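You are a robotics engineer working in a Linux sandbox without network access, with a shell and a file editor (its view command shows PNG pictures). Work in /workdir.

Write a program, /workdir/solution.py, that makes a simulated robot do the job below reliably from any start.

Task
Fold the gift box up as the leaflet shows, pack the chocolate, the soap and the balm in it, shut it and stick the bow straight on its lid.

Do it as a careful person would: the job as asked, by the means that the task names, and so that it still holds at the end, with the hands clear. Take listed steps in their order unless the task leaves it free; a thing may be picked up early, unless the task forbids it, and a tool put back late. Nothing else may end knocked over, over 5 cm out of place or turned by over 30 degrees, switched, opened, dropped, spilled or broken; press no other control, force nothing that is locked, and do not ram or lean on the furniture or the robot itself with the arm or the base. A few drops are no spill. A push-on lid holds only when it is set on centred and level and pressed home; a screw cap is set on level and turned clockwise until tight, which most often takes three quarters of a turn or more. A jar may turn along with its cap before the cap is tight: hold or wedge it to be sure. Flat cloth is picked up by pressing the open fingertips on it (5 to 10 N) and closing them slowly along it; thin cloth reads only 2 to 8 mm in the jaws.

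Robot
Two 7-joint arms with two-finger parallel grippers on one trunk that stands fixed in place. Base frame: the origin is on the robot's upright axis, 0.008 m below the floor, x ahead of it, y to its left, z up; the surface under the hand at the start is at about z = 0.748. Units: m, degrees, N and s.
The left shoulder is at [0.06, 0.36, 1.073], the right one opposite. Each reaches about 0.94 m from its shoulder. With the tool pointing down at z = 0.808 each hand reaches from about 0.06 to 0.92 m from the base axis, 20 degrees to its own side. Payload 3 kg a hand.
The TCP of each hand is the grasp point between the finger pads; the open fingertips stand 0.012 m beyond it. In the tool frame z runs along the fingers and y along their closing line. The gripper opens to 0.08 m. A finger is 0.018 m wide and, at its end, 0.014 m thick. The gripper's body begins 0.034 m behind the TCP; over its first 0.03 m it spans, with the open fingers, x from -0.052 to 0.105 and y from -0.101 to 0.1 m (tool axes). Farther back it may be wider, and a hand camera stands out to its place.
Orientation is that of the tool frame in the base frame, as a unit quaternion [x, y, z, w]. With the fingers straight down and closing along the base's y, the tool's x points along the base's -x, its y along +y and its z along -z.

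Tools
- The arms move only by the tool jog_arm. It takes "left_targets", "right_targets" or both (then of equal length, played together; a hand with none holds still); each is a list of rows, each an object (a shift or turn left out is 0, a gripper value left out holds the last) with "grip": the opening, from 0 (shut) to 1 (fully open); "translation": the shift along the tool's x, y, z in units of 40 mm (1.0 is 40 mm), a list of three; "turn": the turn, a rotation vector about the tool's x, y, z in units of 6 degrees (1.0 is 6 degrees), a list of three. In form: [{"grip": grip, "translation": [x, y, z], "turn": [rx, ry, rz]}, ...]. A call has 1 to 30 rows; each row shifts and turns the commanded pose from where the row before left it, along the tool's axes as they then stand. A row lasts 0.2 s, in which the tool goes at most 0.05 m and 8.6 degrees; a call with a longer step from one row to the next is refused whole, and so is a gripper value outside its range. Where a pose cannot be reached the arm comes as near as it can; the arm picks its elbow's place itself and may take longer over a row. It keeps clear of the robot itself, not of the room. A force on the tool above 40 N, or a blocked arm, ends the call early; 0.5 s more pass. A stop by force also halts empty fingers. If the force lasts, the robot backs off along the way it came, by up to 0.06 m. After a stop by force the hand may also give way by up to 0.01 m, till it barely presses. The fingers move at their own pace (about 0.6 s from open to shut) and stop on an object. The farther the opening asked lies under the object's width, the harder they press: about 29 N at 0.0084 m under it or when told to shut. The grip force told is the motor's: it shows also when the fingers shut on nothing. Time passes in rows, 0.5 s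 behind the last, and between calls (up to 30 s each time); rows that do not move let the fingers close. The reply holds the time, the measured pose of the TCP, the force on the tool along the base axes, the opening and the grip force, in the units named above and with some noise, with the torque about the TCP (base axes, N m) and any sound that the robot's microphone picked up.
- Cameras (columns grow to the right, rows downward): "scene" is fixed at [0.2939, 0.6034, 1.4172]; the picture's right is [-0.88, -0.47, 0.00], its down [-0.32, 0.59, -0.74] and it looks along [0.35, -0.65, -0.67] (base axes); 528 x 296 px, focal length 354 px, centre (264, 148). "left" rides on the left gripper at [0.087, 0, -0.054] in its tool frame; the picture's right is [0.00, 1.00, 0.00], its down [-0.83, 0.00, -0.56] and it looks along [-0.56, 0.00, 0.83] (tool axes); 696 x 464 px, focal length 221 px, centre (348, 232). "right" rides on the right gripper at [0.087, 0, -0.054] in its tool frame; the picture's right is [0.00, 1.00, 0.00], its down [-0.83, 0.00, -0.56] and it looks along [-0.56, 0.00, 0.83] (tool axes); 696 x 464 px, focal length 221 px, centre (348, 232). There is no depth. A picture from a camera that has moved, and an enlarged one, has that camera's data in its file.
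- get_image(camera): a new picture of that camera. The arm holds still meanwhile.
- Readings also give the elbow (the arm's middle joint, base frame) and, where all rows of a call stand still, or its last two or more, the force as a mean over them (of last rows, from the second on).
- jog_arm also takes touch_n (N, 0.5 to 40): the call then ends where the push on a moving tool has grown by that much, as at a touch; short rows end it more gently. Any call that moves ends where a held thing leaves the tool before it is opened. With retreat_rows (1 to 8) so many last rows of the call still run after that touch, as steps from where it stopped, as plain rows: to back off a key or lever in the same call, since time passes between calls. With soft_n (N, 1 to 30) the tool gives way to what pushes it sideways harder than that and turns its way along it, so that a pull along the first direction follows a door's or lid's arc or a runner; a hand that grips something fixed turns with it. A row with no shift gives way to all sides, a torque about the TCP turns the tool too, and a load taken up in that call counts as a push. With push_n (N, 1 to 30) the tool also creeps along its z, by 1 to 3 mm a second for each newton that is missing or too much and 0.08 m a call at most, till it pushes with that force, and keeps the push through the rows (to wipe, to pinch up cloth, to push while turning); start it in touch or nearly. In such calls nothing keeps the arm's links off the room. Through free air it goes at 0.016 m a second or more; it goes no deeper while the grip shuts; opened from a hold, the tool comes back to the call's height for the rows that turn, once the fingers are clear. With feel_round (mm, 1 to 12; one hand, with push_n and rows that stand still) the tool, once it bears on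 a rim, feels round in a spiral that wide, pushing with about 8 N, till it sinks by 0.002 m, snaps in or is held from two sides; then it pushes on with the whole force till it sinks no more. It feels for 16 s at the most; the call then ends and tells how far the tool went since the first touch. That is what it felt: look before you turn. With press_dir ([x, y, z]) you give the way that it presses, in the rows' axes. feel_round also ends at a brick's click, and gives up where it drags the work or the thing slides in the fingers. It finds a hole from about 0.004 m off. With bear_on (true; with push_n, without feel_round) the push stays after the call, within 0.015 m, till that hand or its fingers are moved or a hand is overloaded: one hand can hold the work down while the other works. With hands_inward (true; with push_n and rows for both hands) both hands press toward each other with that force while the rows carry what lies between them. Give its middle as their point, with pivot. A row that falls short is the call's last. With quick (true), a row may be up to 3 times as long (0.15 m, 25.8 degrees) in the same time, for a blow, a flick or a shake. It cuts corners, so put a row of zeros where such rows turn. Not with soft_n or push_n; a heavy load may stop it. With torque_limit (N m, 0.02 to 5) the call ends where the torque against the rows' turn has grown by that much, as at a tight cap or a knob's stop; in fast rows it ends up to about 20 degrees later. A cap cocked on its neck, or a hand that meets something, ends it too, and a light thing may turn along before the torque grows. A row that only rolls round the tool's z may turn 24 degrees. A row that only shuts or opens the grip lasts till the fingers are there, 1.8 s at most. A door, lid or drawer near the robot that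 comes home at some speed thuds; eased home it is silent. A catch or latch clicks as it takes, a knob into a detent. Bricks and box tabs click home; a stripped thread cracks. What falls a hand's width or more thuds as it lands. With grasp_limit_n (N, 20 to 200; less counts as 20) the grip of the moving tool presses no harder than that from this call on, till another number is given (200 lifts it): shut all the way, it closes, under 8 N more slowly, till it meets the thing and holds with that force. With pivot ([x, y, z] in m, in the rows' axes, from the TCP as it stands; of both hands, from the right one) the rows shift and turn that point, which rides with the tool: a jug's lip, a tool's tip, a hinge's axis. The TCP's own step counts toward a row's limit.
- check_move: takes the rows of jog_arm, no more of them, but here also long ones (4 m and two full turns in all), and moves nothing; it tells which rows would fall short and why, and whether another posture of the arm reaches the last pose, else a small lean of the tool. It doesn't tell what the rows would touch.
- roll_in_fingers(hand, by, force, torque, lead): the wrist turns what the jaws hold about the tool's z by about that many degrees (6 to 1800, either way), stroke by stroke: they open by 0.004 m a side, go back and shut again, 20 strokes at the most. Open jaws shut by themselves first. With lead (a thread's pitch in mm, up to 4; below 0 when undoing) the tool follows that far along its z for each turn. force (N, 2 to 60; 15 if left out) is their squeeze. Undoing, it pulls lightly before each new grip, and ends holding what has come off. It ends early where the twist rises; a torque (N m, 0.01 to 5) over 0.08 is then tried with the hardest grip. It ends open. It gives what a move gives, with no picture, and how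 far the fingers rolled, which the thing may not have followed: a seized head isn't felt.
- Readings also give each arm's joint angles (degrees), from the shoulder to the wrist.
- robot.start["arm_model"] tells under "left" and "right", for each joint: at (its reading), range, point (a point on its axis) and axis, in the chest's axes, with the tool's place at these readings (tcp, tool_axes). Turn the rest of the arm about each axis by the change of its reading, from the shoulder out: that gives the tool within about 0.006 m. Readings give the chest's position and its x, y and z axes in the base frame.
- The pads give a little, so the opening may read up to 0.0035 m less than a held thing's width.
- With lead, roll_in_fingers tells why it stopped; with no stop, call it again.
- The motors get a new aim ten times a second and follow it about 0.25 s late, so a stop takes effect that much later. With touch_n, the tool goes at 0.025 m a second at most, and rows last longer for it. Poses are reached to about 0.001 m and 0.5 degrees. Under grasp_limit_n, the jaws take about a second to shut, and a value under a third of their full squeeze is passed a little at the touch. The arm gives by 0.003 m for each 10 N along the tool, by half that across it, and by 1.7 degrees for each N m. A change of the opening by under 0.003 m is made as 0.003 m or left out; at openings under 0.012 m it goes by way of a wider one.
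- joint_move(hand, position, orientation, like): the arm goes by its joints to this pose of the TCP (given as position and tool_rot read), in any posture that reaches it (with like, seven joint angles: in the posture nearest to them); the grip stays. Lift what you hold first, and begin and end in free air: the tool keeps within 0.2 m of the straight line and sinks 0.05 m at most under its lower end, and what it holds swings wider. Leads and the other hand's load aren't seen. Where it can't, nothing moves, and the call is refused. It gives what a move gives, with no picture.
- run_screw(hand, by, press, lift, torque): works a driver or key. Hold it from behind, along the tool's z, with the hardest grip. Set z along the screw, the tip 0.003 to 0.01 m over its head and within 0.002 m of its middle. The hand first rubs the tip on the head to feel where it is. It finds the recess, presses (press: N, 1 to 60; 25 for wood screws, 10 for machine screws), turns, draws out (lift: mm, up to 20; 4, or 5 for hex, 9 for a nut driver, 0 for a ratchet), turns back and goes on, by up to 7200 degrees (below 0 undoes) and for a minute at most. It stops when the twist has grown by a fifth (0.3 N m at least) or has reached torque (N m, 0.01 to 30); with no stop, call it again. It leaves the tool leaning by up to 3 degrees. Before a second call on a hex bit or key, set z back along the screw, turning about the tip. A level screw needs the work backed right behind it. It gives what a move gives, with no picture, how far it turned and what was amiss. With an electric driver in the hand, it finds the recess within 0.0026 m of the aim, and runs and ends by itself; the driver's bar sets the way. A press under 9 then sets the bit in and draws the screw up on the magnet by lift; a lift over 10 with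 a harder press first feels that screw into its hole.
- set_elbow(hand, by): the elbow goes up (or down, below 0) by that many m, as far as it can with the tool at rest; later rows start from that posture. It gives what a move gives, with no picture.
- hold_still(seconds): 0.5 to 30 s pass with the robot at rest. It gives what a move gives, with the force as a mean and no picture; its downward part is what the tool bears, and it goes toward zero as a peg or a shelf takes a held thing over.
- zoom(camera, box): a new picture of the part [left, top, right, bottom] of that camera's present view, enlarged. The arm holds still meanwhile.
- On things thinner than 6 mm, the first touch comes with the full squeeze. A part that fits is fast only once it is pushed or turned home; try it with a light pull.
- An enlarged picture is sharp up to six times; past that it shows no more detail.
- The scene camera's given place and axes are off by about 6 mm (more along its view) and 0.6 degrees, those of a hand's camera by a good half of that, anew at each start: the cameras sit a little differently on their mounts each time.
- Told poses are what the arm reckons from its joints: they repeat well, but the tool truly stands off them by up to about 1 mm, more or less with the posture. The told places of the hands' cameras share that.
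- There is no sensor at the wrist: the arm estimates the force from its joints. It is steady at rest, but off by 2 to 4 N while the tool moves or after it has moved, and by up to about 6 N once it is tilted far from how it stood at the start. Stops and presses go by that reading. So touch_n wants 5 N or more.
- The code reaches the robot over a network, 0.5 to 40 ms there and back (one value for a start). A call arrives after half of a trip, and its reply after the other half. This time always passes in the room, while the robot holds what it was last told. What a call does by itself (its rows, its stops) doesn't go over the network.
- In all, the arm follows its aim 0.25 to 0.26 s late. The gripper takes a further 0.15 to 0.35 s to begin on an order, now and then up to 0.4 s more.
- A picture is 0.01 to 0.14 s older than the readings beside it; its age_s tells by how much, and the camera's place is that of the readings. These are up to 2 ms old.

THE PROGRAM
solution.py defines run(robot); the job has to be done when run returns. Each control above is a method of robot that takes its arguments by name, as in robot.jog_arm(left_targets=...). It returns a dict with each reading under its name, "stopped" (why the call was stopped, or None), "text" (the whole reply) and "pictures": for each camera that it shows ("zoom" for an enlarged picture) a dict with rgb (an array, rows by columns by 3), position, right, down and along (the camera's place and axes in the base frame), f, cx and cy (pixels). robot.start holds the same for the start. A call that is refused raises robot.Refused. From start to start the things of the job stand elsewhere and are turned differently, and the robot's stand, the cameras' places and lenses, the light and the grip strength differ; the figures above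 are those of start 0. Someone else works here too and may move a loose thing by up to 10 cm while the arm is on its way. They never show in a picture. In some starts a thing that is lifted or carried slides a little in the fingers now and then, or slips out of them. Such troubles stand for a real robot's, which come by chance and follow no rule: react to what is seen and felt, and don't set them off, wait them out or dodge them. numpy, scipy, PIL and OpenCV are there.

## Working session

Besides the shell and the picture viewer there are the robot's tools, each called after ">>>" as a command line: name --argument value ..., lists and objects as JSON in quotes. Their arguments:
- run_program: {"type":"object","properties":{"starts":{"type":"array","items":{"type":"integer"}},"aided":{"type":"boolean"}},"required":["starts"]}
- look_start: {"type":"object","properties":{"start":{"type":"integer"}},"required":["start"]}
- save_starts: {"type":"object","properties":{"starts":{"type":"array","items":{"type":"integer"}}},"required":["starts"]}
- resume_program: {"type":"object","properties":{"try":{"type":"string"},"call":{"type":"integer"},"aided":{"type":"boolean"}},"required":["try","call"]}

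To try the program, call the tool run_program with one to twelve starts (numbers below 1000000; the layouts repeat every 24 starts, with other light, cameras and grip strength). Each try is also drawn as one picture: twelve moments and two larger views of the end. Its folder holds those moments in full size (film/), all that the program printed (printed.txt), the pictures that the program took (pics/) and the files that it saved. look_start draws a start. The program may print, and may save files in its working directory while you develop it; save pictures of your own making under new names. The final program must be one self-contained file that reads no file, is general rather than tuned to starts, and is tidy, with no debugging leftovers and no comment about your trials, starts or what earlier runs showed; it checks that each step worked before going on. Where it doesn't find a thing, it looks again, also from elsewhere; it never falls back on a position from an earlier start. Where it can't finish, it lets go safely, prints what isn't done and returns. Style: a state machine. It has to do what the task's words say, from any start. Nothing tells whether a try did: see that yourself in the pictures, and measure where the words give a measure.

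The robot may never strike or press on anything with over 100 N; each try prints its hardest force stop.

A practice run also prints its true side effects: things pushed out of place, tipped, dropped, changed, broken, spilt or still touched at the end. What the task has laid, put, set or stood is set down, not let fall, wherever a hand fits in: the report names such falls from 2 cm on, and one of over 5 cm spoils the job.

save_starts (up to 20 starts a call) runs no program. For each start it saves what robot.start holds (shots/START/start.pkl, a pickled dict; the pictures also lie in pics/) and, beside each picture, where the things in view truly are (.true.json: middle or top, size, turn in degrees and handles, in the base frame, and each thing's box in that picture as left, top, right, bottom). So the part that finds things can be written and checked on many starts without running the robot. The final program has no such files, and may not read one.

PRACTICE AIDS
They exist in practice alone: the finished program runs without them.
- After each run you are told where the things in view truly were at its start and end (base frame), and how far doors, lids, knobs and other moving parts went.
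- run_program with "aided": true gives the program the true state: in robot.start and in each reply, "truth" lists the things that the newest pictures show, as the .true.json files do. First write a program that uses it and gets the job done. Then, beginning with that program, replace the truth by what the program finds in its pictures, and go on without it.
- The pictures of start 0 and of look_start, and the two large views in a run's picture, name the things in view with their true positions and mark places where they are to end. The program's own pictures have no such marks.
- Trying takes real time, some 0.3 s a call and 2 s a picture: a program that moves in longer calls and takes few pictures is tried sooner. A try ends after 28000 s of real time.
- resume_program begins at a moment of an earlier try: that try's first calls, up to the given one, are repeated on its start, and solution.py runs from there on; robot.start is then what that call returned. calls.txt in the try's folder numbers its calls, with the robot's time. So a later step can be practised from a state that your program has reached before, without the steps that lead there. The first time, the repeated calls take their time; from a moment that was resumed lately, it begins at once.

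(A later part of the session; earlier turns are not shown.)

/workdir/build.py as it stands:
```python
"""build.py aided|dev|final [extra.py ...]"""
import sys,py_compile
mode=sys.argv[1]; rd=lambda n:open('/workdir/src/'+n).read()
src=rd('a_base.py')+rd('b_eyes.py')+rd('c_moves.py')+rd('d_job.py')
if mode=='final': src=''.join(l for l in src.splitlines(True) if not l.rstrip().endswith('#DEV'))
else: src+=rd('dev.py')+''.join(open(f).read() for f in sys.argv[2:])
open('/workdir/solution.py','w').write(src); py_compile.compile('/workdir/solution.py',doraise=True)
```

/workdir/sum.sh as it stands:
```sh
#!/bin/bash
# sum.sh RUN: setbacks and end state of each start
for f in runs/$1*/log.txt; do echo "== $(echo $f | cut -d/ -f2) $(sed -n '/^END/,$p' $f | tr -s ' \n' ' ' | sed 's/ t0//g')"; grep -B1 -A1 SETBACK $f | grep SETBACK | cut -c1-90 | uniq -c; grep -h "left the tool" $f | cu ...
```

>>> run_program --starts '[119,2471,1016,1040]' --aided true

```text
start 119: the program ran to its end; ended at 567 s after 341 calls; force stops 0; side effects: none; picture: runs/082_start119/film.png
truly, at the start (base frame, m): gift box middle [0.695, 0.167, 0.743], turned -89.0 degrees; chocolate middle [0.855, -0.097, 0.758], turned 95.0 degrees; gift box inside top [0.699, 0.167, 0.744], turned -89.0 degrees; soap middle [0.878, -0.181, 0.759], turned 95.0 degrees; balm middle [0.783, -0.19, 0.759], turned 95.0 degrees; bow middle [0.702, -0.124, 0.761], turned 95.0 degrees; gift box left front ear middle [0.609, 0.274, 0.743], turned to -0.0 degrees (shut 90.0, open 0.0); gift box front wall middle [0.609, 0.166, 0.743], turned to 0.0 degrees (shut 90.0, open 0.0); gift box right front ear middle [0.612, 0.058, 0.743], turned to -0.0 degrees (shut 90.0, open 0.0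); gift box left outer wall middle [0.693, 0.283, 0.743], turned to -0.0 degrees (shut 90.0, open 0.0); gift box left wall top middle [0.693, 0.315, 0.743], turned to 0.0 degrees (shut 90.0, open 0.0); gift box left inner wall middle [0.692, 0.347, 0.743], turned to 0.0 degrees (shut 90.0, open 0.0); gift box right outer wall middle [0.696, 0.051, 0.743], turned to -0.0 degrees (shut 90.0, open 0.0); gift board middle [0.789, -0.146, 0.746], turned 95.0 degrees; gift box right wall top middle [0.697, 0.019, 0.743], turned to 0.0 degrees (shut 90.0, open 0.0); gift box left back ear middle [0.778, 0.276, 0.743], turned to 0.0 degrees (shut 90.0, open 0.0)
truly, at the end (base frame, m): bow middle [0.603, 0.114, 0.813], turned -86.0 degrees; gift box left wall top middle [0.596, 0.216, 0.803], turned to 90.1 degrees (shut 90.0, open 0.0); gift box right wall top middle [0.611, 0.049, 0.803], turned to 90.0 degrees (shut 90.0, open 0.0); gift box left outer wall middle [0.595, 0.218, 0.773], turned to 89.6 degrees (shut 90.0, open 0.0); gift box right outer wall middle [0.611, 0.047, 0.773], turned to 89.6 degrees (shut 90.0, open 0.0); gift box left lid wing middle [0.596, 0.211, 0.779], turned to 88.1 degrees (shut 90.0, open 0.0); gift box right lid wing middle [0.61, 0.055, 0.779], turned to 88.5 degrees (shut 90.0, open 0.0); gift box left inner wall middle [0.596, 0.214, 0.774], turned to 90.0 degrees (shut 90.0, open 0.0); gift box right inner wall middle [0.61, 0.052, 0.774], turned to 89.8 degrees (shut 90.0, open 0.0); gift board middle [0.789, -0.146, 0.746], turned 95.0 degrees; gift box lid middle [0.604, 0.133, 0.801], turned to 91.5 degrees (shut 90.0, open 0.0); gift box front wall middle [0.547, 0.128, 0.773], turned to 89.4 degrees (shut 90.0, open 0.0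); gift box tuck flap middle [0.549, 0.128, 0.772], turned to 88.1 degrees (shut 90.0, open 0.0); gift box back wall middle [0.659, 0.138, 0.773], turned to 90.7 degrees (shut 90.0, open 0.0)
truly, parts that move: gift box left front ear turns from 90 (shut) to 0 (open) degrees: -0 at the start, -0 to 138 on the way, 89.5 at the end; gift box front wall turns from 90 (shut) to 0 (open) degrees: 0 at the start, -4.3 to 90.1 on the way, 89.4 at the end; gift box right front ear turns from 90 (shut) to 0 (open) degrees: -0 at the start, -0 to 137.7 on the way, 89.5 at the end; gift box left outer wall turns from 90 (shut) to 0 (open) degrees: -0 at the start, -1.7 to 90.4 on the way, 89.6 at the end; gift box left wall top turns from 90 (shut) to 0 (open) degrees: 0 at the start, 0 to 103.6 on the way, 90.1 at the end; gift box left inner wall turns from 90 (shut) to 0 (open) degrees: 0 at the start, 0 to 102.2 on the way, 90 at the end; gift box right outer wall turns from 90 (shut) to 0 (open) degrees: -0 at the start, -2 to 90.4 on the way, 89.6 at the end; gift box right wall top turns from 90 (shut) to 0 (open) degrees: 0 at the start, 0 to 102.8 on the way, 90 at the end

start 2471: the program ran to its end; ended at 588 s after 356 calls; force stops 0; side effects: none; picture: runs/082_start2471/film.png
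truly, at the start (base frame, m): gift box middle [0.695, 0.167, 0.742], turned -89.0 degrees; chocolate middle [0.855, -0.097, 0.757], turned 95.0 degrees; gift box inside top [0.699, 0.167, 0.743], turned -89.0 degrees; soap middle [0.878, -0.181, 0.758], turned 95.0 degrees; balm middle [0.783, -0.19, 0.758], turned 95.0 degrees; bow middle [0.702, -0.124, 0.761], turned 95.0 degrees; gift box front wall middle [0.609, 0.166, 0.742], turned to 0.0 degrees (shut 90.0, open 0.0); gift board middle [0.789, -0.146, 0.745], turned 95.0 degrees; gift box left front ear middle [0.609, 0.274, 0.742], turned to -0.0 degrees (shut 90.0, open 0.0); gift box right front ear middle [0.612, 0.058, 0.742], turned to -0.0 degrees (shut 90.0, open 0.0); gift box right inner wall middle [0.697, -0.013, 0.742], turned to 0.0 degrees (shut 90.0, open 0.0); gift box right wall top middle [0.697, 0.019, 0.742], turned to 0.0 degrees (shut 90.0, open 0.0); gift box left outer wall middle [0.693, 0.283, 0.742], turned to -0.0 degrees (shut 90.0, open 0.0); gift box right outer wall middle [0.696, 0.051, 0.742], turned to -0.0 degrees (shut 90.0, open 0.0); gift box left wall top middle [0.693, 0.315, 0.742], turned to 0.0 degrees (shut 90.0, open 0.0); gift box left inner wall middle [0.692, 0.347, 0.742], turned to 0.0 degrees (shut 90.0, open 0.0)
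truly, at the end (base frame, m): bow middle [0.622, 0.106, 0.813], turned -81.0 degrees; gift box right wall top middle [0.629, 0.043, 0.803], turned to 89.4 degrees (shut 90.0, open 0.0); gift box left wall top middle [0.605, 0.209, 0.803], turned to 89.8 degrees (shut 90.0, open 0.0); gift board middle [0.789, -0.147, 0.745], turned 95.0 degrees; gift box right outer wall middle [0.629, 0.041, 0.773], turned to 89.6 degrees (shut 90.0, open 0.0); gift box left outer wall middle [0.605, 0.211, 0.773], turned to 89.6 degrees (shut 90.0, open 0.0); gift box right lid wing middle [0.628, 0.048, 0.778], turned to 88.4 degrees (shut 90.0, open 0.0); gift box right inner wall middle [0.629, 0.046, 0.773], turned to 90.6 degrees (shut 90.0, open 0.0); gift box left lid wing middle [0.605, 0.203, 0.778], turned to 88.1 degrees (shut 90.0, open 0.0); gift box left inner wall middle [0.605, 0.206, 0.773], turned to 90.4 degrees (shut 90.0, open 0.0); gift box lid middle [0.617, 0.126, 0.8], turned to 91.5 degrees (shut 90.0, open 0.0); gift box front wall middle [0.561, 0.118, 0.772], turned to 89.4 degrees (shut 90.0, open 0.0); gift box tuck flap middle [0.563, 0.118, 0.771], turned to 88.1 degrees (shut 90.0, open 0.0); gift box back wall middle [0.672, 0.134, 0.773], turned to 90.7 degrees (shut 90.0, open 0.0)
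truly, parts that move: gift box front wall turns from 90 (shut) to 0 (open) degrees: 0 at the start, -4.2 to 90 on the way, 89.4 at the end; gift box left front ear turns from 90 (shut) to 0 (open) degrees: -0 at the start, -0 to 138 on the way, 89.5 at the end; gift box right front ear turns from 90 (shut) to 0 (open) degrees: -0 at the start, -0 to 138.1 on the way, 89.5 at the end; gift box right inner wall turns from 90 (shut) to 0 (open) degrees: 0 at the start, 0 to 105.8 on the way, 90.6 at the end; gift box right wall top turns from 90 (shut) to 0 (open) degrees: 0 at the start, -0.1 to 100.1 on the way, 89.4 at the end; gift box left outer wall turns from 90 (shut) to 0 (open) degrees: -0 at the start, -1 to 90.4 on the way, 89.6 at the end; gift box right outer wall turns from 90 (shut) to 0 (open) degrees: -0 at the start, -1.3 to 90.4 on the way, 89.6 at the end; gift box left wall top turns from 90 (shut) to 0 (open) degrees: 0 at the start, 0 to 103.5 on the way, 89.8 at the end
pick_gift: the chocolate is not in the hand

start 1016: the program ran to its end; ended at 568 s after 336 calls; force stops 0; side effects: none; picture: runs/082_start1016/film.png
truly, at the start (base frame, m): gift box middle [0.688, 0.172, 0.747], turned -76.0 degrees; chocolate middle [0.644, -0.231, 0.762], turned -113.0 degrees; gift box inside top [0.692, 0.173, 0.748], turned -76.0 degrees; soap middle [0.664, -0.146, 0.763], turned -113.0 degrees; balm middle [0.751, -0.184, 0.763], turned -113.0 degrees; bow middle [0.792, -0.28, 0.766], turned -113.0 degrees; gift box front wall middle [0.605, 0.151, 0.747], turned to 0.0 degrees (shut 90.0, open 0.0); gift box left outer wall middle [0.66, 0.284, 0.747], turned to -0.0 degrees (shut 90.0, open 0.0); gift box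 back wall middle [0.772, 0.192, 0.747], turned to -0.0 degrees (shut 90.0, open 0.0); gift box left front ear middle [0.58, 0.256, 0.747], turned to -0.0 degrees (shut 90.0, open 0.0); gift box right outer wall middle [0.716, 0.059, 0.747], turned to -0.0 degrees (shut 90.0, open 0.0); gift box left wall top middle [0.653, 0.316, 0.747], turned to 0.0 degrees (shut 90.0, open 0.0); gift box left back ear middle [0.744, 0.297, 0.747], turned to 0.0 degrees (shut 90.0, open 0.0); gift box right front ear middle [0.632, 0.046, 0.747], turned to -0.0 degrees (shut 90.0, open 0.0); gift board middle [0.725, -0.219, 0.75], turned -113.0 degrees; gift box right back ear middle [0.796, 0.087, 0.747], turned to 0.0 degrees (shut 90.0, open 0.0)
truly, at the end (base frame, m): bow middle [0.602, 0.087, 0.818], turned -89.0 degrees; gift box left wall top middle [0.603, 0.191, 0.807], turned to 89.8 degrees (shut 90.0, open 0.0); gift box right wall top middle [0.604, 0.024, 0.807], turned to 90.5 degrees (shut 90.0, open 0.0); gift board middle [0.725, -0.219, 0.75], turned -113.0 degrees; gift box left outer wall middle [0.603, 0.193, 0.778], turned to 89.6 degrees (shut 90.0, open 0.0); gift box right outer wall middle [0.604, 0.021, 0.778], turned to 89.6 degrees (shut 90.0, open 0.0); gift box left lid wing middle [0.602, 0.186, 0.783], turned to 88.2 degrees (shut 90.0, open 0.0); gift box left inner wall middle [0.603, 0.189, 0.778], turned to 90.3 degrees (shut 90.0, open 0.0); gift box right lid wing middle [0.603, 0.029, 0.783], turned to 88.0 degrees (shut 90.0, open 0.0); gift box right inner wall middle [0.604, 0.026, 0.778], turned to 89.8 degrees (shut 90.0, open 0.0); gift box lid middle [0.604, 0.107, 0.805], turned to 91.5 degrees (shut 90.0, open 0.0); gift box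 front wall middle [0.547, 0.107, 0.777], turned to 89.3 degrees (shut 90.0, open 0.0); gift box tuck flap middle [0.549, 0.107, 0.776], turned to 88.1 degrees (shut 90.0, open 0.0); gift box back wall middle [0.659, 0.108, 0.777], turned to 90.7 degrees (shut 90.0, open 0.0)
truly, parts that move: gift box front wall turns from 90 (shut) to 0 (open) degrees: 0 at the start, -4.2 to 90.2 on the way, 89.3 at the end; gift box left outer wall turns from 90 (shut) to 0 (open) degrees: -0 at the start, -1.2 to 90.4 on the way, 89.6 at the end; gift box back wall turns from 90 (shut) to 0 (open) degrees: -0 at the start, -0.7 to 141.3 on the way, 90.7 at the end; gift box left front ear turns from 90 (shut) to 0 (open) degrees: -0 at the start, -0 to 137.5 on the way, 89.5 at the end; gift box right outer wall turns from 90 (shut) to 0 (open) degrees: -0 at the start, -1.4 to 90.4 on the way, 89.6 at the end; gift box left wall top turns from 90 (shut) to 0 (open) degrees: 0 at the start, 0 to 103.9 on the way, 89.8 at the end; gift box left back ear turns from 90 (shut) to 0 (open) degrees: 0 at the start, -1.2 to 148.8 on the way, 89.5 at the end; gift box right front ear turns from 90 (shut) to 0 (open) degrees: -0 at the start, -0 to 138.1 on the way, 89.5 at the end

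start 1040: the program ran to its end; ended at 563 s after 331 calls; force stops 1, the hardest at 40 N; side effects: none; picture: runs/082_start1040/film.png
truly, at the start (base frame, m): gift box middle [0.688, 0.172, 0.749], turned -76.0 degrees; chocolate middle [0.644, -0.231, 0.764], turned -113.0 degrees; gift box inside top [0.692, 0.173, 0.75], turned -76.0 degrees; soap middle [0.664, -0.146, 0.765], turned -113.0 degrees; balm middle [0.751, -0.184, 0.764], turned -113.0 degrees; bow middle [0.792, -0.28, 0.767], turned -113.0 degrees; gift box left front ear middle [0.58, 0.256, 0.749], turned to -0.0 degrees (shut 90.0, open 0.0); gift box front wall middle [0.605, 0.151, 0.749], turned to 0.0 degrees (shut 90.0, open 0.0); gift box left outer wall middle [0.66, 0.284, 0.749], turned to -0.0 degrees (shut 90.0, open 0.0); gift box left wall top middle [0.653, 0.316, 0.749], turned to 0.0 degrees (shut 90.0, open 0.0); gift box left inner wall middle [0.645, 0.346, 0.749], turned to 0.0 degrees (shut 90.0, open 0.0); gift box right front ear middle [0.632, 0.046, 0.749], turned to -0.0 degrees (shut 90.0, open 0.0); gift board middle [0.725, -0.219, 0.752], turned -113.0 degrees; gift box left back ear middle [0.744, 0.297, 0.749], turned to 0.0 degrees (shut 90.0, open 0.0); gift box right outer wall middle [0.716, 0.059, 0.749], turned to -0.0 degrees (shut 90.0, open 0.0); gift box back wall middle [0.772, 0.192, 0.749], turned to -0.0 degrees (shut 90.0, open 0.0)
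truly, at the end (base frame, m): bow middle [0.61, 0.093, 0.819], turned -87.0 degrees; gift board middle [0.725, -0.22, 0.752], turned -113.0 degrees; gift box left wall top middle [0.602, 0.197, 0.809], turned to 89.5 degrees (shut 90.0, open 0.0); gift box right wall top middle [0.614, 0.03, 0.809], turned to 91.6 degrees (shut 90.0, open 0.0); gift box left outer wall middle [0.602, 0.199, 0.779], turned to 89.6 degrees (shut 90.0, open 0.0); gift box right outer wall middle [0.614, 0.028, 0.779], turned to 89.6 degrees (shut 90.0, open 0.0); gift box left lid wing middle [0.603, 0.192, 0.784], turned to 88.2 degrees (shut 90.0, open 0.0); gift box left inner wall middle [0.603, 0.195, 0.779], turned to 90.7 degrees (shut 90.0, open 0.0); gift box right lid wing middle [0.613, 0.036, 0.784], turned to 88.1 degrees (shut 90.0, open 0.0); gift box right inner wall middle [0.614, 0.032, 0.779], turned to 88.7 degrees (shut 90.0, open 0.0); gift box lid middle [0.609, 0.114, 0.807], turned to 91.5 degrees (shut 90.0, open 0.0); gift box front wall middle [0.552, 0.11, 0.779], turned to 89.4 degrees (shut 90.0, open 0.0); gift box tuck flap middle [0.554, 0.11, 0.778], turned to 88.0 degrees (shut 90.0, open 0.0); gift box back wall middle [0.664, 0.117, 0.779], turned to 90.7 degrees (shut 90.0, open 0.0)
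truly, parts that move: gift box left front ear turns from 90 (shut) to 0 (open) degrees: -0 at the start, -0.1 to 137.5 on the way, 89.5 at the end; gift box front wall turns from 90 (shut) to 0 (open) degrees: 0 at the start, -4.3 to 90.2 on the way, 89.4 at the end; gift box left outer wall turns from 90 (shut) to 0 (open) degrees: -0 at the start, -1.7 to 90.4 on the way, 89.6 at the end; gift box left wall top turns from 90 (shut) to 0 (open) degrees: 0 at the start, 0 to 103.5 on the way, 89.5 at the end; gift box left inner wall turns from 90 (shut) to 0 (open) degrees: 0 at the start, 0 to 103.3 on the way, 90.7 at the end; gift box right front ear turns from 90 (shut) to 0 (open) degrees: -0 at the start, -0 to 137.5 on the way, 89.5 at the end; gift box left back ear turns from 90 (shut) to 0 (open) degrees: 0 at the start, -1.1 to 150.1 on the way, 89.5 at the end; gift box right outer wall turns from 90 (shut) to 0 (open) degrees: -0 at the start, -3 to 90.4 on the way, 89.6 at the end
```

```bash
cd /workdir && ./sum.sh 082 | tail -60; python3 build.py final; wc -l solution.py; awk 'length>100' solution.py | head; grep -n "DEV\|dev_\|truth" solution.py | head
```

```text
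== 082_start1016 END 567.8 chocolate -29,8,8 y-0 soap 24,-17,9 y-0 balm 27,32,9 y-22 bow 20,0,70 y1 t2 
== 082_start1040 END 562.7 chocolate -36,5,9 y-1 soap 24,-19,10 y0 balm 29,32,9 y-22 bow 20,2,70 y-1 t2 
== 082_start119 END 567.1 chocolate -29,8,9 y180 soap 24,-20,10 y180 balm 27,32,10 y-175 bow 19,-1,70 y-1 t2 
== 082_start2471 END 588.5 chocolate -37,3,8 y176 soap 20,-29,9 y179 balm 27,25,9 y-175 bow 21,1,70 y1 t2 
      1 SETBACK the chocolate is not in the hand
1535 solution.py
```

```bash
cd /workdir; cat ver.py; ls
```

```text
"""ver.py RUN: last look into the open box and last look at the lid, for each start -> tmp/m.png"""
import sys,glob,json,numpy as np,cv2
tiles=[]
for d in sorted(glob.glob(f'runs/{sys.argv[1]}*')):
    fs=sorted(glob.glob(d+'/pics/*_right.json'))
    up=[]
    for f in fs:
        j=json.load(open(f)); a=np.array(j['along']); r=np.array(j['right'])
        up.append(abs(r[2])<0.05 and a[2]<-0.7)
    # last non-upright block = lid work
    i=len(up)-1
    while up[i]: i-=1
    while not (up[i] and up[i-1] and up[i-2]): i-=1
    pair=[]
    for f in (fs[i],fs[-1]):
        im=cv2.imread(f[:-4]+'png')[60:250,238:458]
        pair.append(cv2.resize(im,None,fx=1.1,fy=1.1,interpolation=cv2.INTER_CUBIC))
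    t=np.hstack(pair); cv2.putText(t,d.split('start')[1],(3,16),0,0.6,(0,255,255),2); tiles.append(t)
while len(tiles)%3: tiles.append(tiles[0]*0)
cv2.imwrite('tmp/m.png',np.vstack([np.hstack(tiles[k:k+3]) for k in range(0,len(tiles),3)]))
__pycache__
build.py
dry.py
dry2.py
ed.py
exp.py
geo.py
job.py
kin.py
last.sh
lib.py
lk.py
mk.sh
mkres.py
mont.py
off.sh
opt.py
opt1.py
pics
runs
sb.sh
shots
show.sh
solution.py
src
st.py
st2.py
start0
sum.sh
t1.py
t1_045.py
t1_051.py
t_side.py
tmp
tr.py
ut.py
ver.py
vis.py
```

```bash
cd /workdir; cp solution.py tmp/solution_final_083.py; rm -rf tmp/src_083; cp -r src tmp/src_083; sed -n 1,420p solution.py
```

```text
"""Folds a gift box from its flat blank, packs three gifts, shuts it and sticks a bow on it.

Lengths are in millimetres and angles in degrees. The box's frame sits in the middle of its
floor: u to the right, v to the back (toward the lid) and z up. Hand poses are written for the
right hand in that frame; the left hand takes them in the mirrored frame.
"""
from collections import Counter, defaultdict, namedtuple

import cv2
import numpy as np
from scipy import ndimage
from scipy.spatial.transform import Rotation

RIGHT, LEFT = 1, -1
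HAND = {RIGHT: "right", LEFT: "left"}
X, Y, Z = np.eye(3)


class Setback(Exception):
    """A step did not come out as it should."""


# ---------------------------------------------------------------------------------- geometry

def vec(*values):
    return np.array(values, float)


def unit(v):
    return v / np.linalg.norm(v, axis=-1, keepdims=True)


def rot(axis, angle):
    return cv2.Rodrigues(unit(axis) * np.radians(angle))[0]


def wrap(angle, period=360):
    return (angle + period / 2) % period - period / 2


def slope(angle):
    """The direction that rises by this angle from v, over the top toward the front."""
    return rot(X, angle) @ Y


def axes(z, x):
    """Tool axes with the fingers along z and the camera on the side of x."""
    z = unit(z)
    x = unit(x - z * (x @ z))
    return np.column_stack([x, np.cross(z, x), z])


class Pose(namedtuple("Pose", "p R width", defaults=[0])):
    """Place of the TCP, tool axes and jaw opening."""

    def opened(self, width):
        return self._replace(width=width)

    def shifted(self, u=0, v=0, z=0):
        return self._replace(p=self.p + (u, v, z))

    def backed(self, distance):
        return self._replace(p=self.p - self.R[:, 2] * distance)

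    def tipped(self, angle, v):
        """Turned about the line along u that lies on the table at v."""
        turn = rot(X, angle)
        return Pose(turn @ (self.p - Y * v) + Y * v, turn @ self.R, self.width)


def touching(point, R, spot, width=0):
    """The pose that brings a spot of the hand (tool axes) to a point."""
    return Pose(vec(*point) - R @ spot, R, width)


class Frame(namedtuple("Frame", "origin yaw side", defaults=[RIGHT])):
    """An upright frame in the robot's base frame; u is mirrored for the left hand."""

    def of(self, side):
        return self._replace(side=side)

    def point(self, p):
        return self.origin + (np.asarray(p) * (self.side, 1, 1)) @ rot(Z, self.yaw).T

    def local(self, p):
        return (p - self.origin) @ rot(Z, self.yaw) * (self.side, 1, 1)

    def moved(self, u=0, v=0, z=0, yaw=0):
        return Frame(self.point((u, v, z)), self.yaw + yaw, self.side)

    def toward(self, other, share):
        return Frame(self.origin + (other.origin - self.origin) * share,
                     self.yaw + wrap(other.yaw - self.yaw) * share, self.side)

    def pose(self, pose):
        R = np.diag([self.side, 1, 1]) @ pose.R @ np.diag([1, self.side, 1])
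        return Pose(self.point(pose.p), rot(Z, self.yaw) @ R, pose.width)

    def path(self, *poses):
        """The way of this frame's hand through the poses, as Arms.move takes it."""
        return {self.side: [self.pose(pose) for pose in poses]}


# -------------------------------------------------------------------------------------- arms

class Arms:
    """Moves the hands through poses in the base frame and keeps the newest readings."""

    def __init__(self, robot):
        self.robot = robot
        self.reading = robot.start
        self.clicks = 0
        self.aim = {side: self.pose(side) for side in HAND}

    def note(self, reading):
        self.reading = reading
        for line in reading["text"].splitlines():
            if line.startswith("heard"):
                self.clicks += line.count("click")

    def pose(self, side):
        R = Rotation.from_quat(self.reading[HAND[side] + "_tool_rot"]).as_matrix()
        return Pose(vec(*self.reading[HAND[side] + "_position"]) * 1000, R, self.width(side))

    def width(self, side):
        return self.reading[HAND[side] + "_width"] * 1000

    def force(self, side):
        return vec(*self.reading[HAND[side] + "_force"])

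    def elbow(self, side):
        return vec(*self.reading[HAND[side] + "_elbow"]) * 1000

    def shoulder(self, side):
        joint = self.robot.start["arm_model"][HAND[side]]["point"][1]
        return (vec(*self.robot.start["chest position"]) + joint) * 1000

    def wait(self, seconds):
        self.note(self.robot.hold_still(seconds=seconds))

    def swing(self, side, pose, posture):
        """Goes to the pose by the joints, into the posture nearest to the given one."""
        self.note(self.robot.joint_move(
            hand=HAND[side], position=(pose.p / 1000).tolist(),
            orientation=Rotation.from_matrix(pose.R).as_quat().tolist(), like=list(posture)))
        self.aim[side] = pose.opened(self.aim[side].width)
        if self.reading["stopped"]:
            self.resume()
            raise Setback(self.reading["stopped"])

    def resume(self):
        """After a stop the rows go on from where the hands are."""
        self.aim = {side: self.pose(side).opened(self.aim[side].width) for side in HAND}

    def move(self, paths, step=45, turn=8.4, jolts=0, **options):
        """Takes the hands through their poses in step. True if a touch ended the move.

        It goes on after as many stops by force as there are jolts to be expected.
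        """
        rows = self.divide(paths, step, turn)
        while rows:
            now, rows = rows[:30], rows[30:]
            targets = {HAND[side] + "_targets": [self.row(side, row[side]) for row in now]
                       for side in paths}
            self.note(self.robot.jog_arm(**targets, **options))
            reason = self.reading["stopped"]
            if not reason and "out of reach" in self.reading["text"]:
                reason = "a pose is out of reach"
            if not reason:
                continue
            self.resume()
            jolts -= "passed its limit" in reason
            if "left the tool" in reason or ("passed its limit" in reason and jolts >= 0):
                rest = now[int(reason.split()[3]) - 1:] + rows
                rows = self.divide({side: [row[side] for row in rest] for side in paths},
                                   step, turn)
            elif "as much as was asked" in reason:
                return True
            else:
                raise Setback(reason.split(" (the readings")[0].split(";")[0])
        return False

    def divide(self, paths, step, turn):
        """Cuts the paths into rows no longer than step and turn."""
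        rows, here = [], self.aim
        for goals in zip(*paths.values()):
            goals = dict(zip(paths, goals))
            shift = {side: goal.p - here[side].p for side, goal in goals.items()}
            twist = {side: Rotation.from_matrix(here[side].R.T @ goal.R).as_rotvec()
                     for side, goal in goals.items()}
            count = 1 + int(0.9999 * max(
                max(np.linalg.norm(shift[side]) / step,
                    np.degrees(np.linalg.norm(twist[side])) / turn) for side in goals))
            for share in np.arange(1, count + 1) / count:
                rows.append({side: Pose(here[side].p + shift[side] * share,
                                        here[side].R @ cv2.Rodrigues(twist[side] * share)[0],
                                        goal.width) for side, goal in goals.items()})
            here = goals
        return rows

    def row(self, side, pose):
        last, self.aim[side] = self.aim[side], pose
        twist = Rotation.from_matrix(last.R.T @ pose.R).as_rotvec()
        return {"translation": (last.R.T @ (pose.p - last.p) / 40).tolist(),
                "turn": (np.degrees(twist) / 6).tolist(),
                "grip": float(np.clip(pose.width / 80, 0, 1))}


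# ------------------------------------------------------------------------------------ shapes

CARD = 1.5
BOARD = vec(170, 280, 8)
HINGE = vec(0, 56, 60)


def outline(*corners, mirrored=False):
    """Points along a polygon, counterclockwise and at most 5 mm apart."""
    if mirrored:
        corners += tuple((-x, y) for x, y in corners[::-1] if x)
    corners = vec(*corners)
    return np.vstack([np.linspace(a, b, int(np.linalg.norm(b - a) / 5) + 1, endpoint=False)
                      for a, b in zip(corners, np.roll(corners, -1, 0))])


# The panels of the blank: along their crease, and away from it.
FLOOR = outline((85.7, 0), (85.7, 112), mirrored=True)
FRONT = outline((83.5, 0), (83.5, 60), (10, 60), (7, 53), (0, 50), mirrored=True)
BACK = outline((83.5, 0), (83.5, 60), mirrored=True)
LID = outline((77.5, 0), (77.5, 110), mirrored=True)
TUCK = outline((74, 0), (74, 35), (68, 49), (54, 55), mirrored=True)
EAR = outline((2.3, 0), (58.5, 0), (56.5, 27), (42.5, 52.5), (6, 52.5), (2.3, 48.5))
WING = outline((3, 0), (106, 0), (87, 52.5), (50, 52.5), (27, 37), (12, 22))
SIDE = {"outer": outline((56, 0), (56, 60), mirrored=True),
        "top": outline((55, 0), (55, 4.7), mirrored=True),
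        "inner": outline((54, 0), (51, 59.5), mirrored=True)}


def panels(folds):
    """The rim and the normal of each panel in the box's frame, for these angles of the folds."""
    def add(rim, origin, along, away):
        found.append((origin + rim @ (along, away), np.cross(along, away)))
        return origin + away * rim[:, 1].max()

    def add_flaps(rim, name, origin, up, u):
        for side in HAND:
            away = rot(up, -side * folds[name, side] * (-1 if name == "front ear" else 1)) @ X
            add(rim, origin + X * side * u, up, away * side)

    found = []
    add(FLOOR, Y * -56, X, Y)
    add(FRONT, Y * -56, X, slope(180 - folds["front"]))
    add_flaps(EAR, "front ear", Y * -56, slope(180 - folds["front"]), 83.5)
    hinge = add(BACK, Y * 56, X, slope(folds["back"]))
    add_flaps(EAR, "back ear", Y * 56, slope(folds["back"]), 83.5)
    ridge = add(LID, hinge, X, slope(folds["lid"]))
    add_flaps(WING, "wing", hinge, slope(folds["lid"]), 77.5)
    add(TUCK, ridge, X, slope(folds["lid"] + folds["tuck"]))
    for side in HAND:
        crease, angle = X * side * 85.7, 0
        for name, rim in SIDE.items():
            angle += folds[name, side]
            crease = add(rim, crease, Y, rot(Y, -side * angle) @ X * side)
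    return found


def oblong(width, length):
    return outline((width / 2, -length / 2), (width / 2, length / 2), mirrored=True)


ROUND = np.linspace(0, 2 * np.pi, 32, endpoint=False) + 0.1
DISC = np.column_stack([np.cos(ROUND), np.sin(ROUND)]) / 2
HEART = np.column_stack([-27 * np.sin(ROUND) ** 3, sum(
    size * np.cos(k * ROUND) for k, size in enumerate((4.3, 21.9, -8.4, -3.4, -1.7)))])

# What a thing looks like from above: its rim, the colour in which it stands out and by how
# much, the heights of its contour toward the camera and away from it, the turn after which
# it looks the same, and the least score at which it counts as seen.
Look = namedtuple("Look", "rim colour contrast near far period least")
LOOKS = {
    "chocolate": Look(oblong(42, 85), "red", 0.8, 0, 16, 180, 0.48),
    "soap": Look(HEART, "lilac", 0.2, 0, 18, 360, 0.48),
    "balm": Look(DISC * 44, "white", 0.5, 17, 17, 1, 0.8),
    "bow": Look(DISC * 44, "red", 0.6, 5, 13, 1, 0.4),
    "board": Look(oblong(*BOARD[:2])[2::5], "brown", 0.4, 0, 8, 180, 0.4),
    "edge": Look(oblong(700, 0)[145::3], "grey", 0.25, 0, 0, 360, 0.35),
}
# The bow's loops lie in three rings. For each loop: its direction, reach and height.
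LOOPS = vec(*[(first + 360 * k / count, reach, height) for count, first, reach, height in (
    (9, 16, 22.5, 13.5), (7, 35.5, 14.5, 20.5), (4, 50, 8.7, 21.5)) for k in range(count)])


# -------------------------------------------------------------------------------------- eyes

def block(*layers):
    """The corners of a solid, from layers of (z, least x, most x, least y, most y)."""
    return vec(*[(x, y, z) for z, *spans in layers for x in spans[:2] for y in spans[2:]])


def hand_solids(hand):
    solids = [block((-33, -20, 20, -102, 102), (-125, -32, 32, -102, 102))]
    for sign in (-1, 1):
        for layers in (((13, -10, 10, -1, 15), (-8, -10, 10, -1, 18)),
                       ((-8, -10, 10, 0, 18), (-25, -12, 12, 0, 27), (-37, -12, 12, 0, 27))):
            solids.append((block(*layers) + Y * hand.width / 2) * (1, sign, 1))
    return [solid @ hand.R.T + hand.p for solid in solids]


def arm_solids(hand, elbow):
    camera = block((-45, -54, 110, -22, 22), (-88, -54, 110, -22, 22))
    wrist = block((-100, -50, 50, -50, 50), (-270, -75, 75, -75, 75))
    camera, wrist = (solid @ hand.R.T + hand.p for solid in (camera, wrist))
    return [camera, wrist, np.vstack([wrist[4:], elbow + 60 * np.eye(3), elbow - 60 * np.eye(3)])]


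def climb(score, start, steps, rounds):
    """Pattern search for the best score, halving the steps from round to round."""
    best, top = vec(*start), score(vec(*start))
    for scale in 0.5 ** np.arange(rounds):
        for _ in range(6):
            before = top
            for step in np.vstack([np.diag(steps), -np.diag(steps)]) * scale:
                if (value := score(best + step)) > top:
                    best, top = best + step, value
            if top == before:
                break
    return best


def grid(*ranges):
    return np.stack(np.meshgrid(*ranges), axis=-1).reshape(-1, len(ranges)).astype(float)


ANYWHERE = grid(range(-120, 121, 40), range(-160, 161, 40), range(-30, 31, 15))


class Camera:
    """What is known of a hand's camera: its colour cast and how it is off on its mount."""

    def __init__(self):
        self.tint = np.ones(3, np.float32)
        self.mount = np.zeros(6)


class View:
    """A picture, with the parts marked that the robot does not hide."""

    def __init__(self, camera, picture, solids):
        self.camera = camera
        self.position = vec(*picture["position"]) * 1000
        self.axes = vec(picture["right"], picture["down"], picture["along"])
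        self.focal, self.middle = picture["f"], vec(picture["cx"], picture["cy"]) - 0.5
        self.rgb = cv2.GaussianBlur(picture["rgb"].astype(np.float32), (0, 0), 0.8) + 4
        hulls = [cv2.convexHull(np.float32(self.project(solid))) for solid in solids
                 if np.any((solid - self.position) @ self.axes[2] > 10)]
        self.free = cv2.dilate(self.paint(hulls), np.ones((7, 7))) == 0

    def project(self, points):
        mount = self.camera.mount
        turn = cv2.Rodrigues(np.radians(mount[3:]))[0]
        seen = (points - self.position) @ (turn @ self.axes).T - mount[:3]
        return seen[..., :2] / np.maximum(seen[..., 2:], 10) * self.focal + self.middle

    def paint(self, polygons, shrink=1):
        image = np.zeros(self.rgb[::shrink, ::shrink].shape[:2], np.uint8)
        for polygon in polygons:
            cv2.fillPoly(image, [np.int32(polygon * 8 / shrink)], 1, shift=3)
        return image

    def colour(self, name):
        """How much of a colour each pixel has; nan where the robot is in the way."""
        r, g, b = cv2.split(self.rgb / self.camera.tint)
        mean = (r + g + b) / 3
        image = {"card": lambda: r + b - 2 * g,
                 "pink": lambda: (r + b - 2 * g) / mean,
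                 "red": lambda: (r - g) / mean,
                 "ribbon": lambda: np.log(np.maximum(r - 0.6 * g, 0) + 6),
                 "lilac": lambda: np.maximum(b - g, 0) / mean,
                 "white": lambda: np.log(np.minimum(g, b)) - 2 * abs(g - b) / mean,
                 "brown": lambda: np.maximum(g - b, 0) / mean,
                 "grey": lambda: 0.3 * np.log(mean) - abs(r - b) / mean}[name]()
        return np.where(self.free, image, np.nan)

    @staticmethod
    def sample(image, pixels):
        return ndimage.map_coordinates(image, (pixels[..., 1], pixels[..., 0]), order=1,
                                       cval=np.nan)

    def fall(self, image, points, outward, z):
        """How much the image falls off outward across points that are given as x + iy."""
        inner, outer = (np.dstack(np.broadcast_arrays(at.real, at.imag, z))
                        for at in (points - outward, points + outward))
        return self.sample(image, self.project(inner)) - self.sample(image, self.project(outer))

    def colours(self, points):
        """Red, green and blue where the points are seen."""
        pixels = self.project(points)
        return np.column_stack([self.sample(np.where(self.free, channel, np.nan), pixels)
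                                for channel in cv2.split(self.rgb)])

    def balance(self):
        """Takes the table for grey."""
        rgb = self.colours(grid(range(500, 850, 8), range(-450, 550, 8), [740]))
        rgb = rgb[rgb.min(axis=1) > 30]
        chroma, tint = rgb / rgb.mean(axis=1, keepdims=True), np.ones(3)
        for reach in (0.2, 0.1, 0.05, 0.05):
            tint = np.median(chroma[np.linalg.norm(chroma - tint, axis=1) < reach], axis=0)
        self.camera.tint = np.float32(tint)

    def rims(self, box, shape):
        """Where the rims of the panels' faces lie in the picture."""
        eye = box.local(self.position)
        faces = [rim + normal * np.sign(normal @ (eye - rim[0])) * CARD / 2
                 for rim, normal in shape]
        pixels = self.project(box.point(np.vstack(faces)))
        return np.split(pixels, np.cumsum([len(face) for face in faces[:-1]]))

    def contour(self, rims, reach):
        """For the rim points on the box's contour: index, normal and distance to the card's end."""
        normals = []
        for rim in rims:
```

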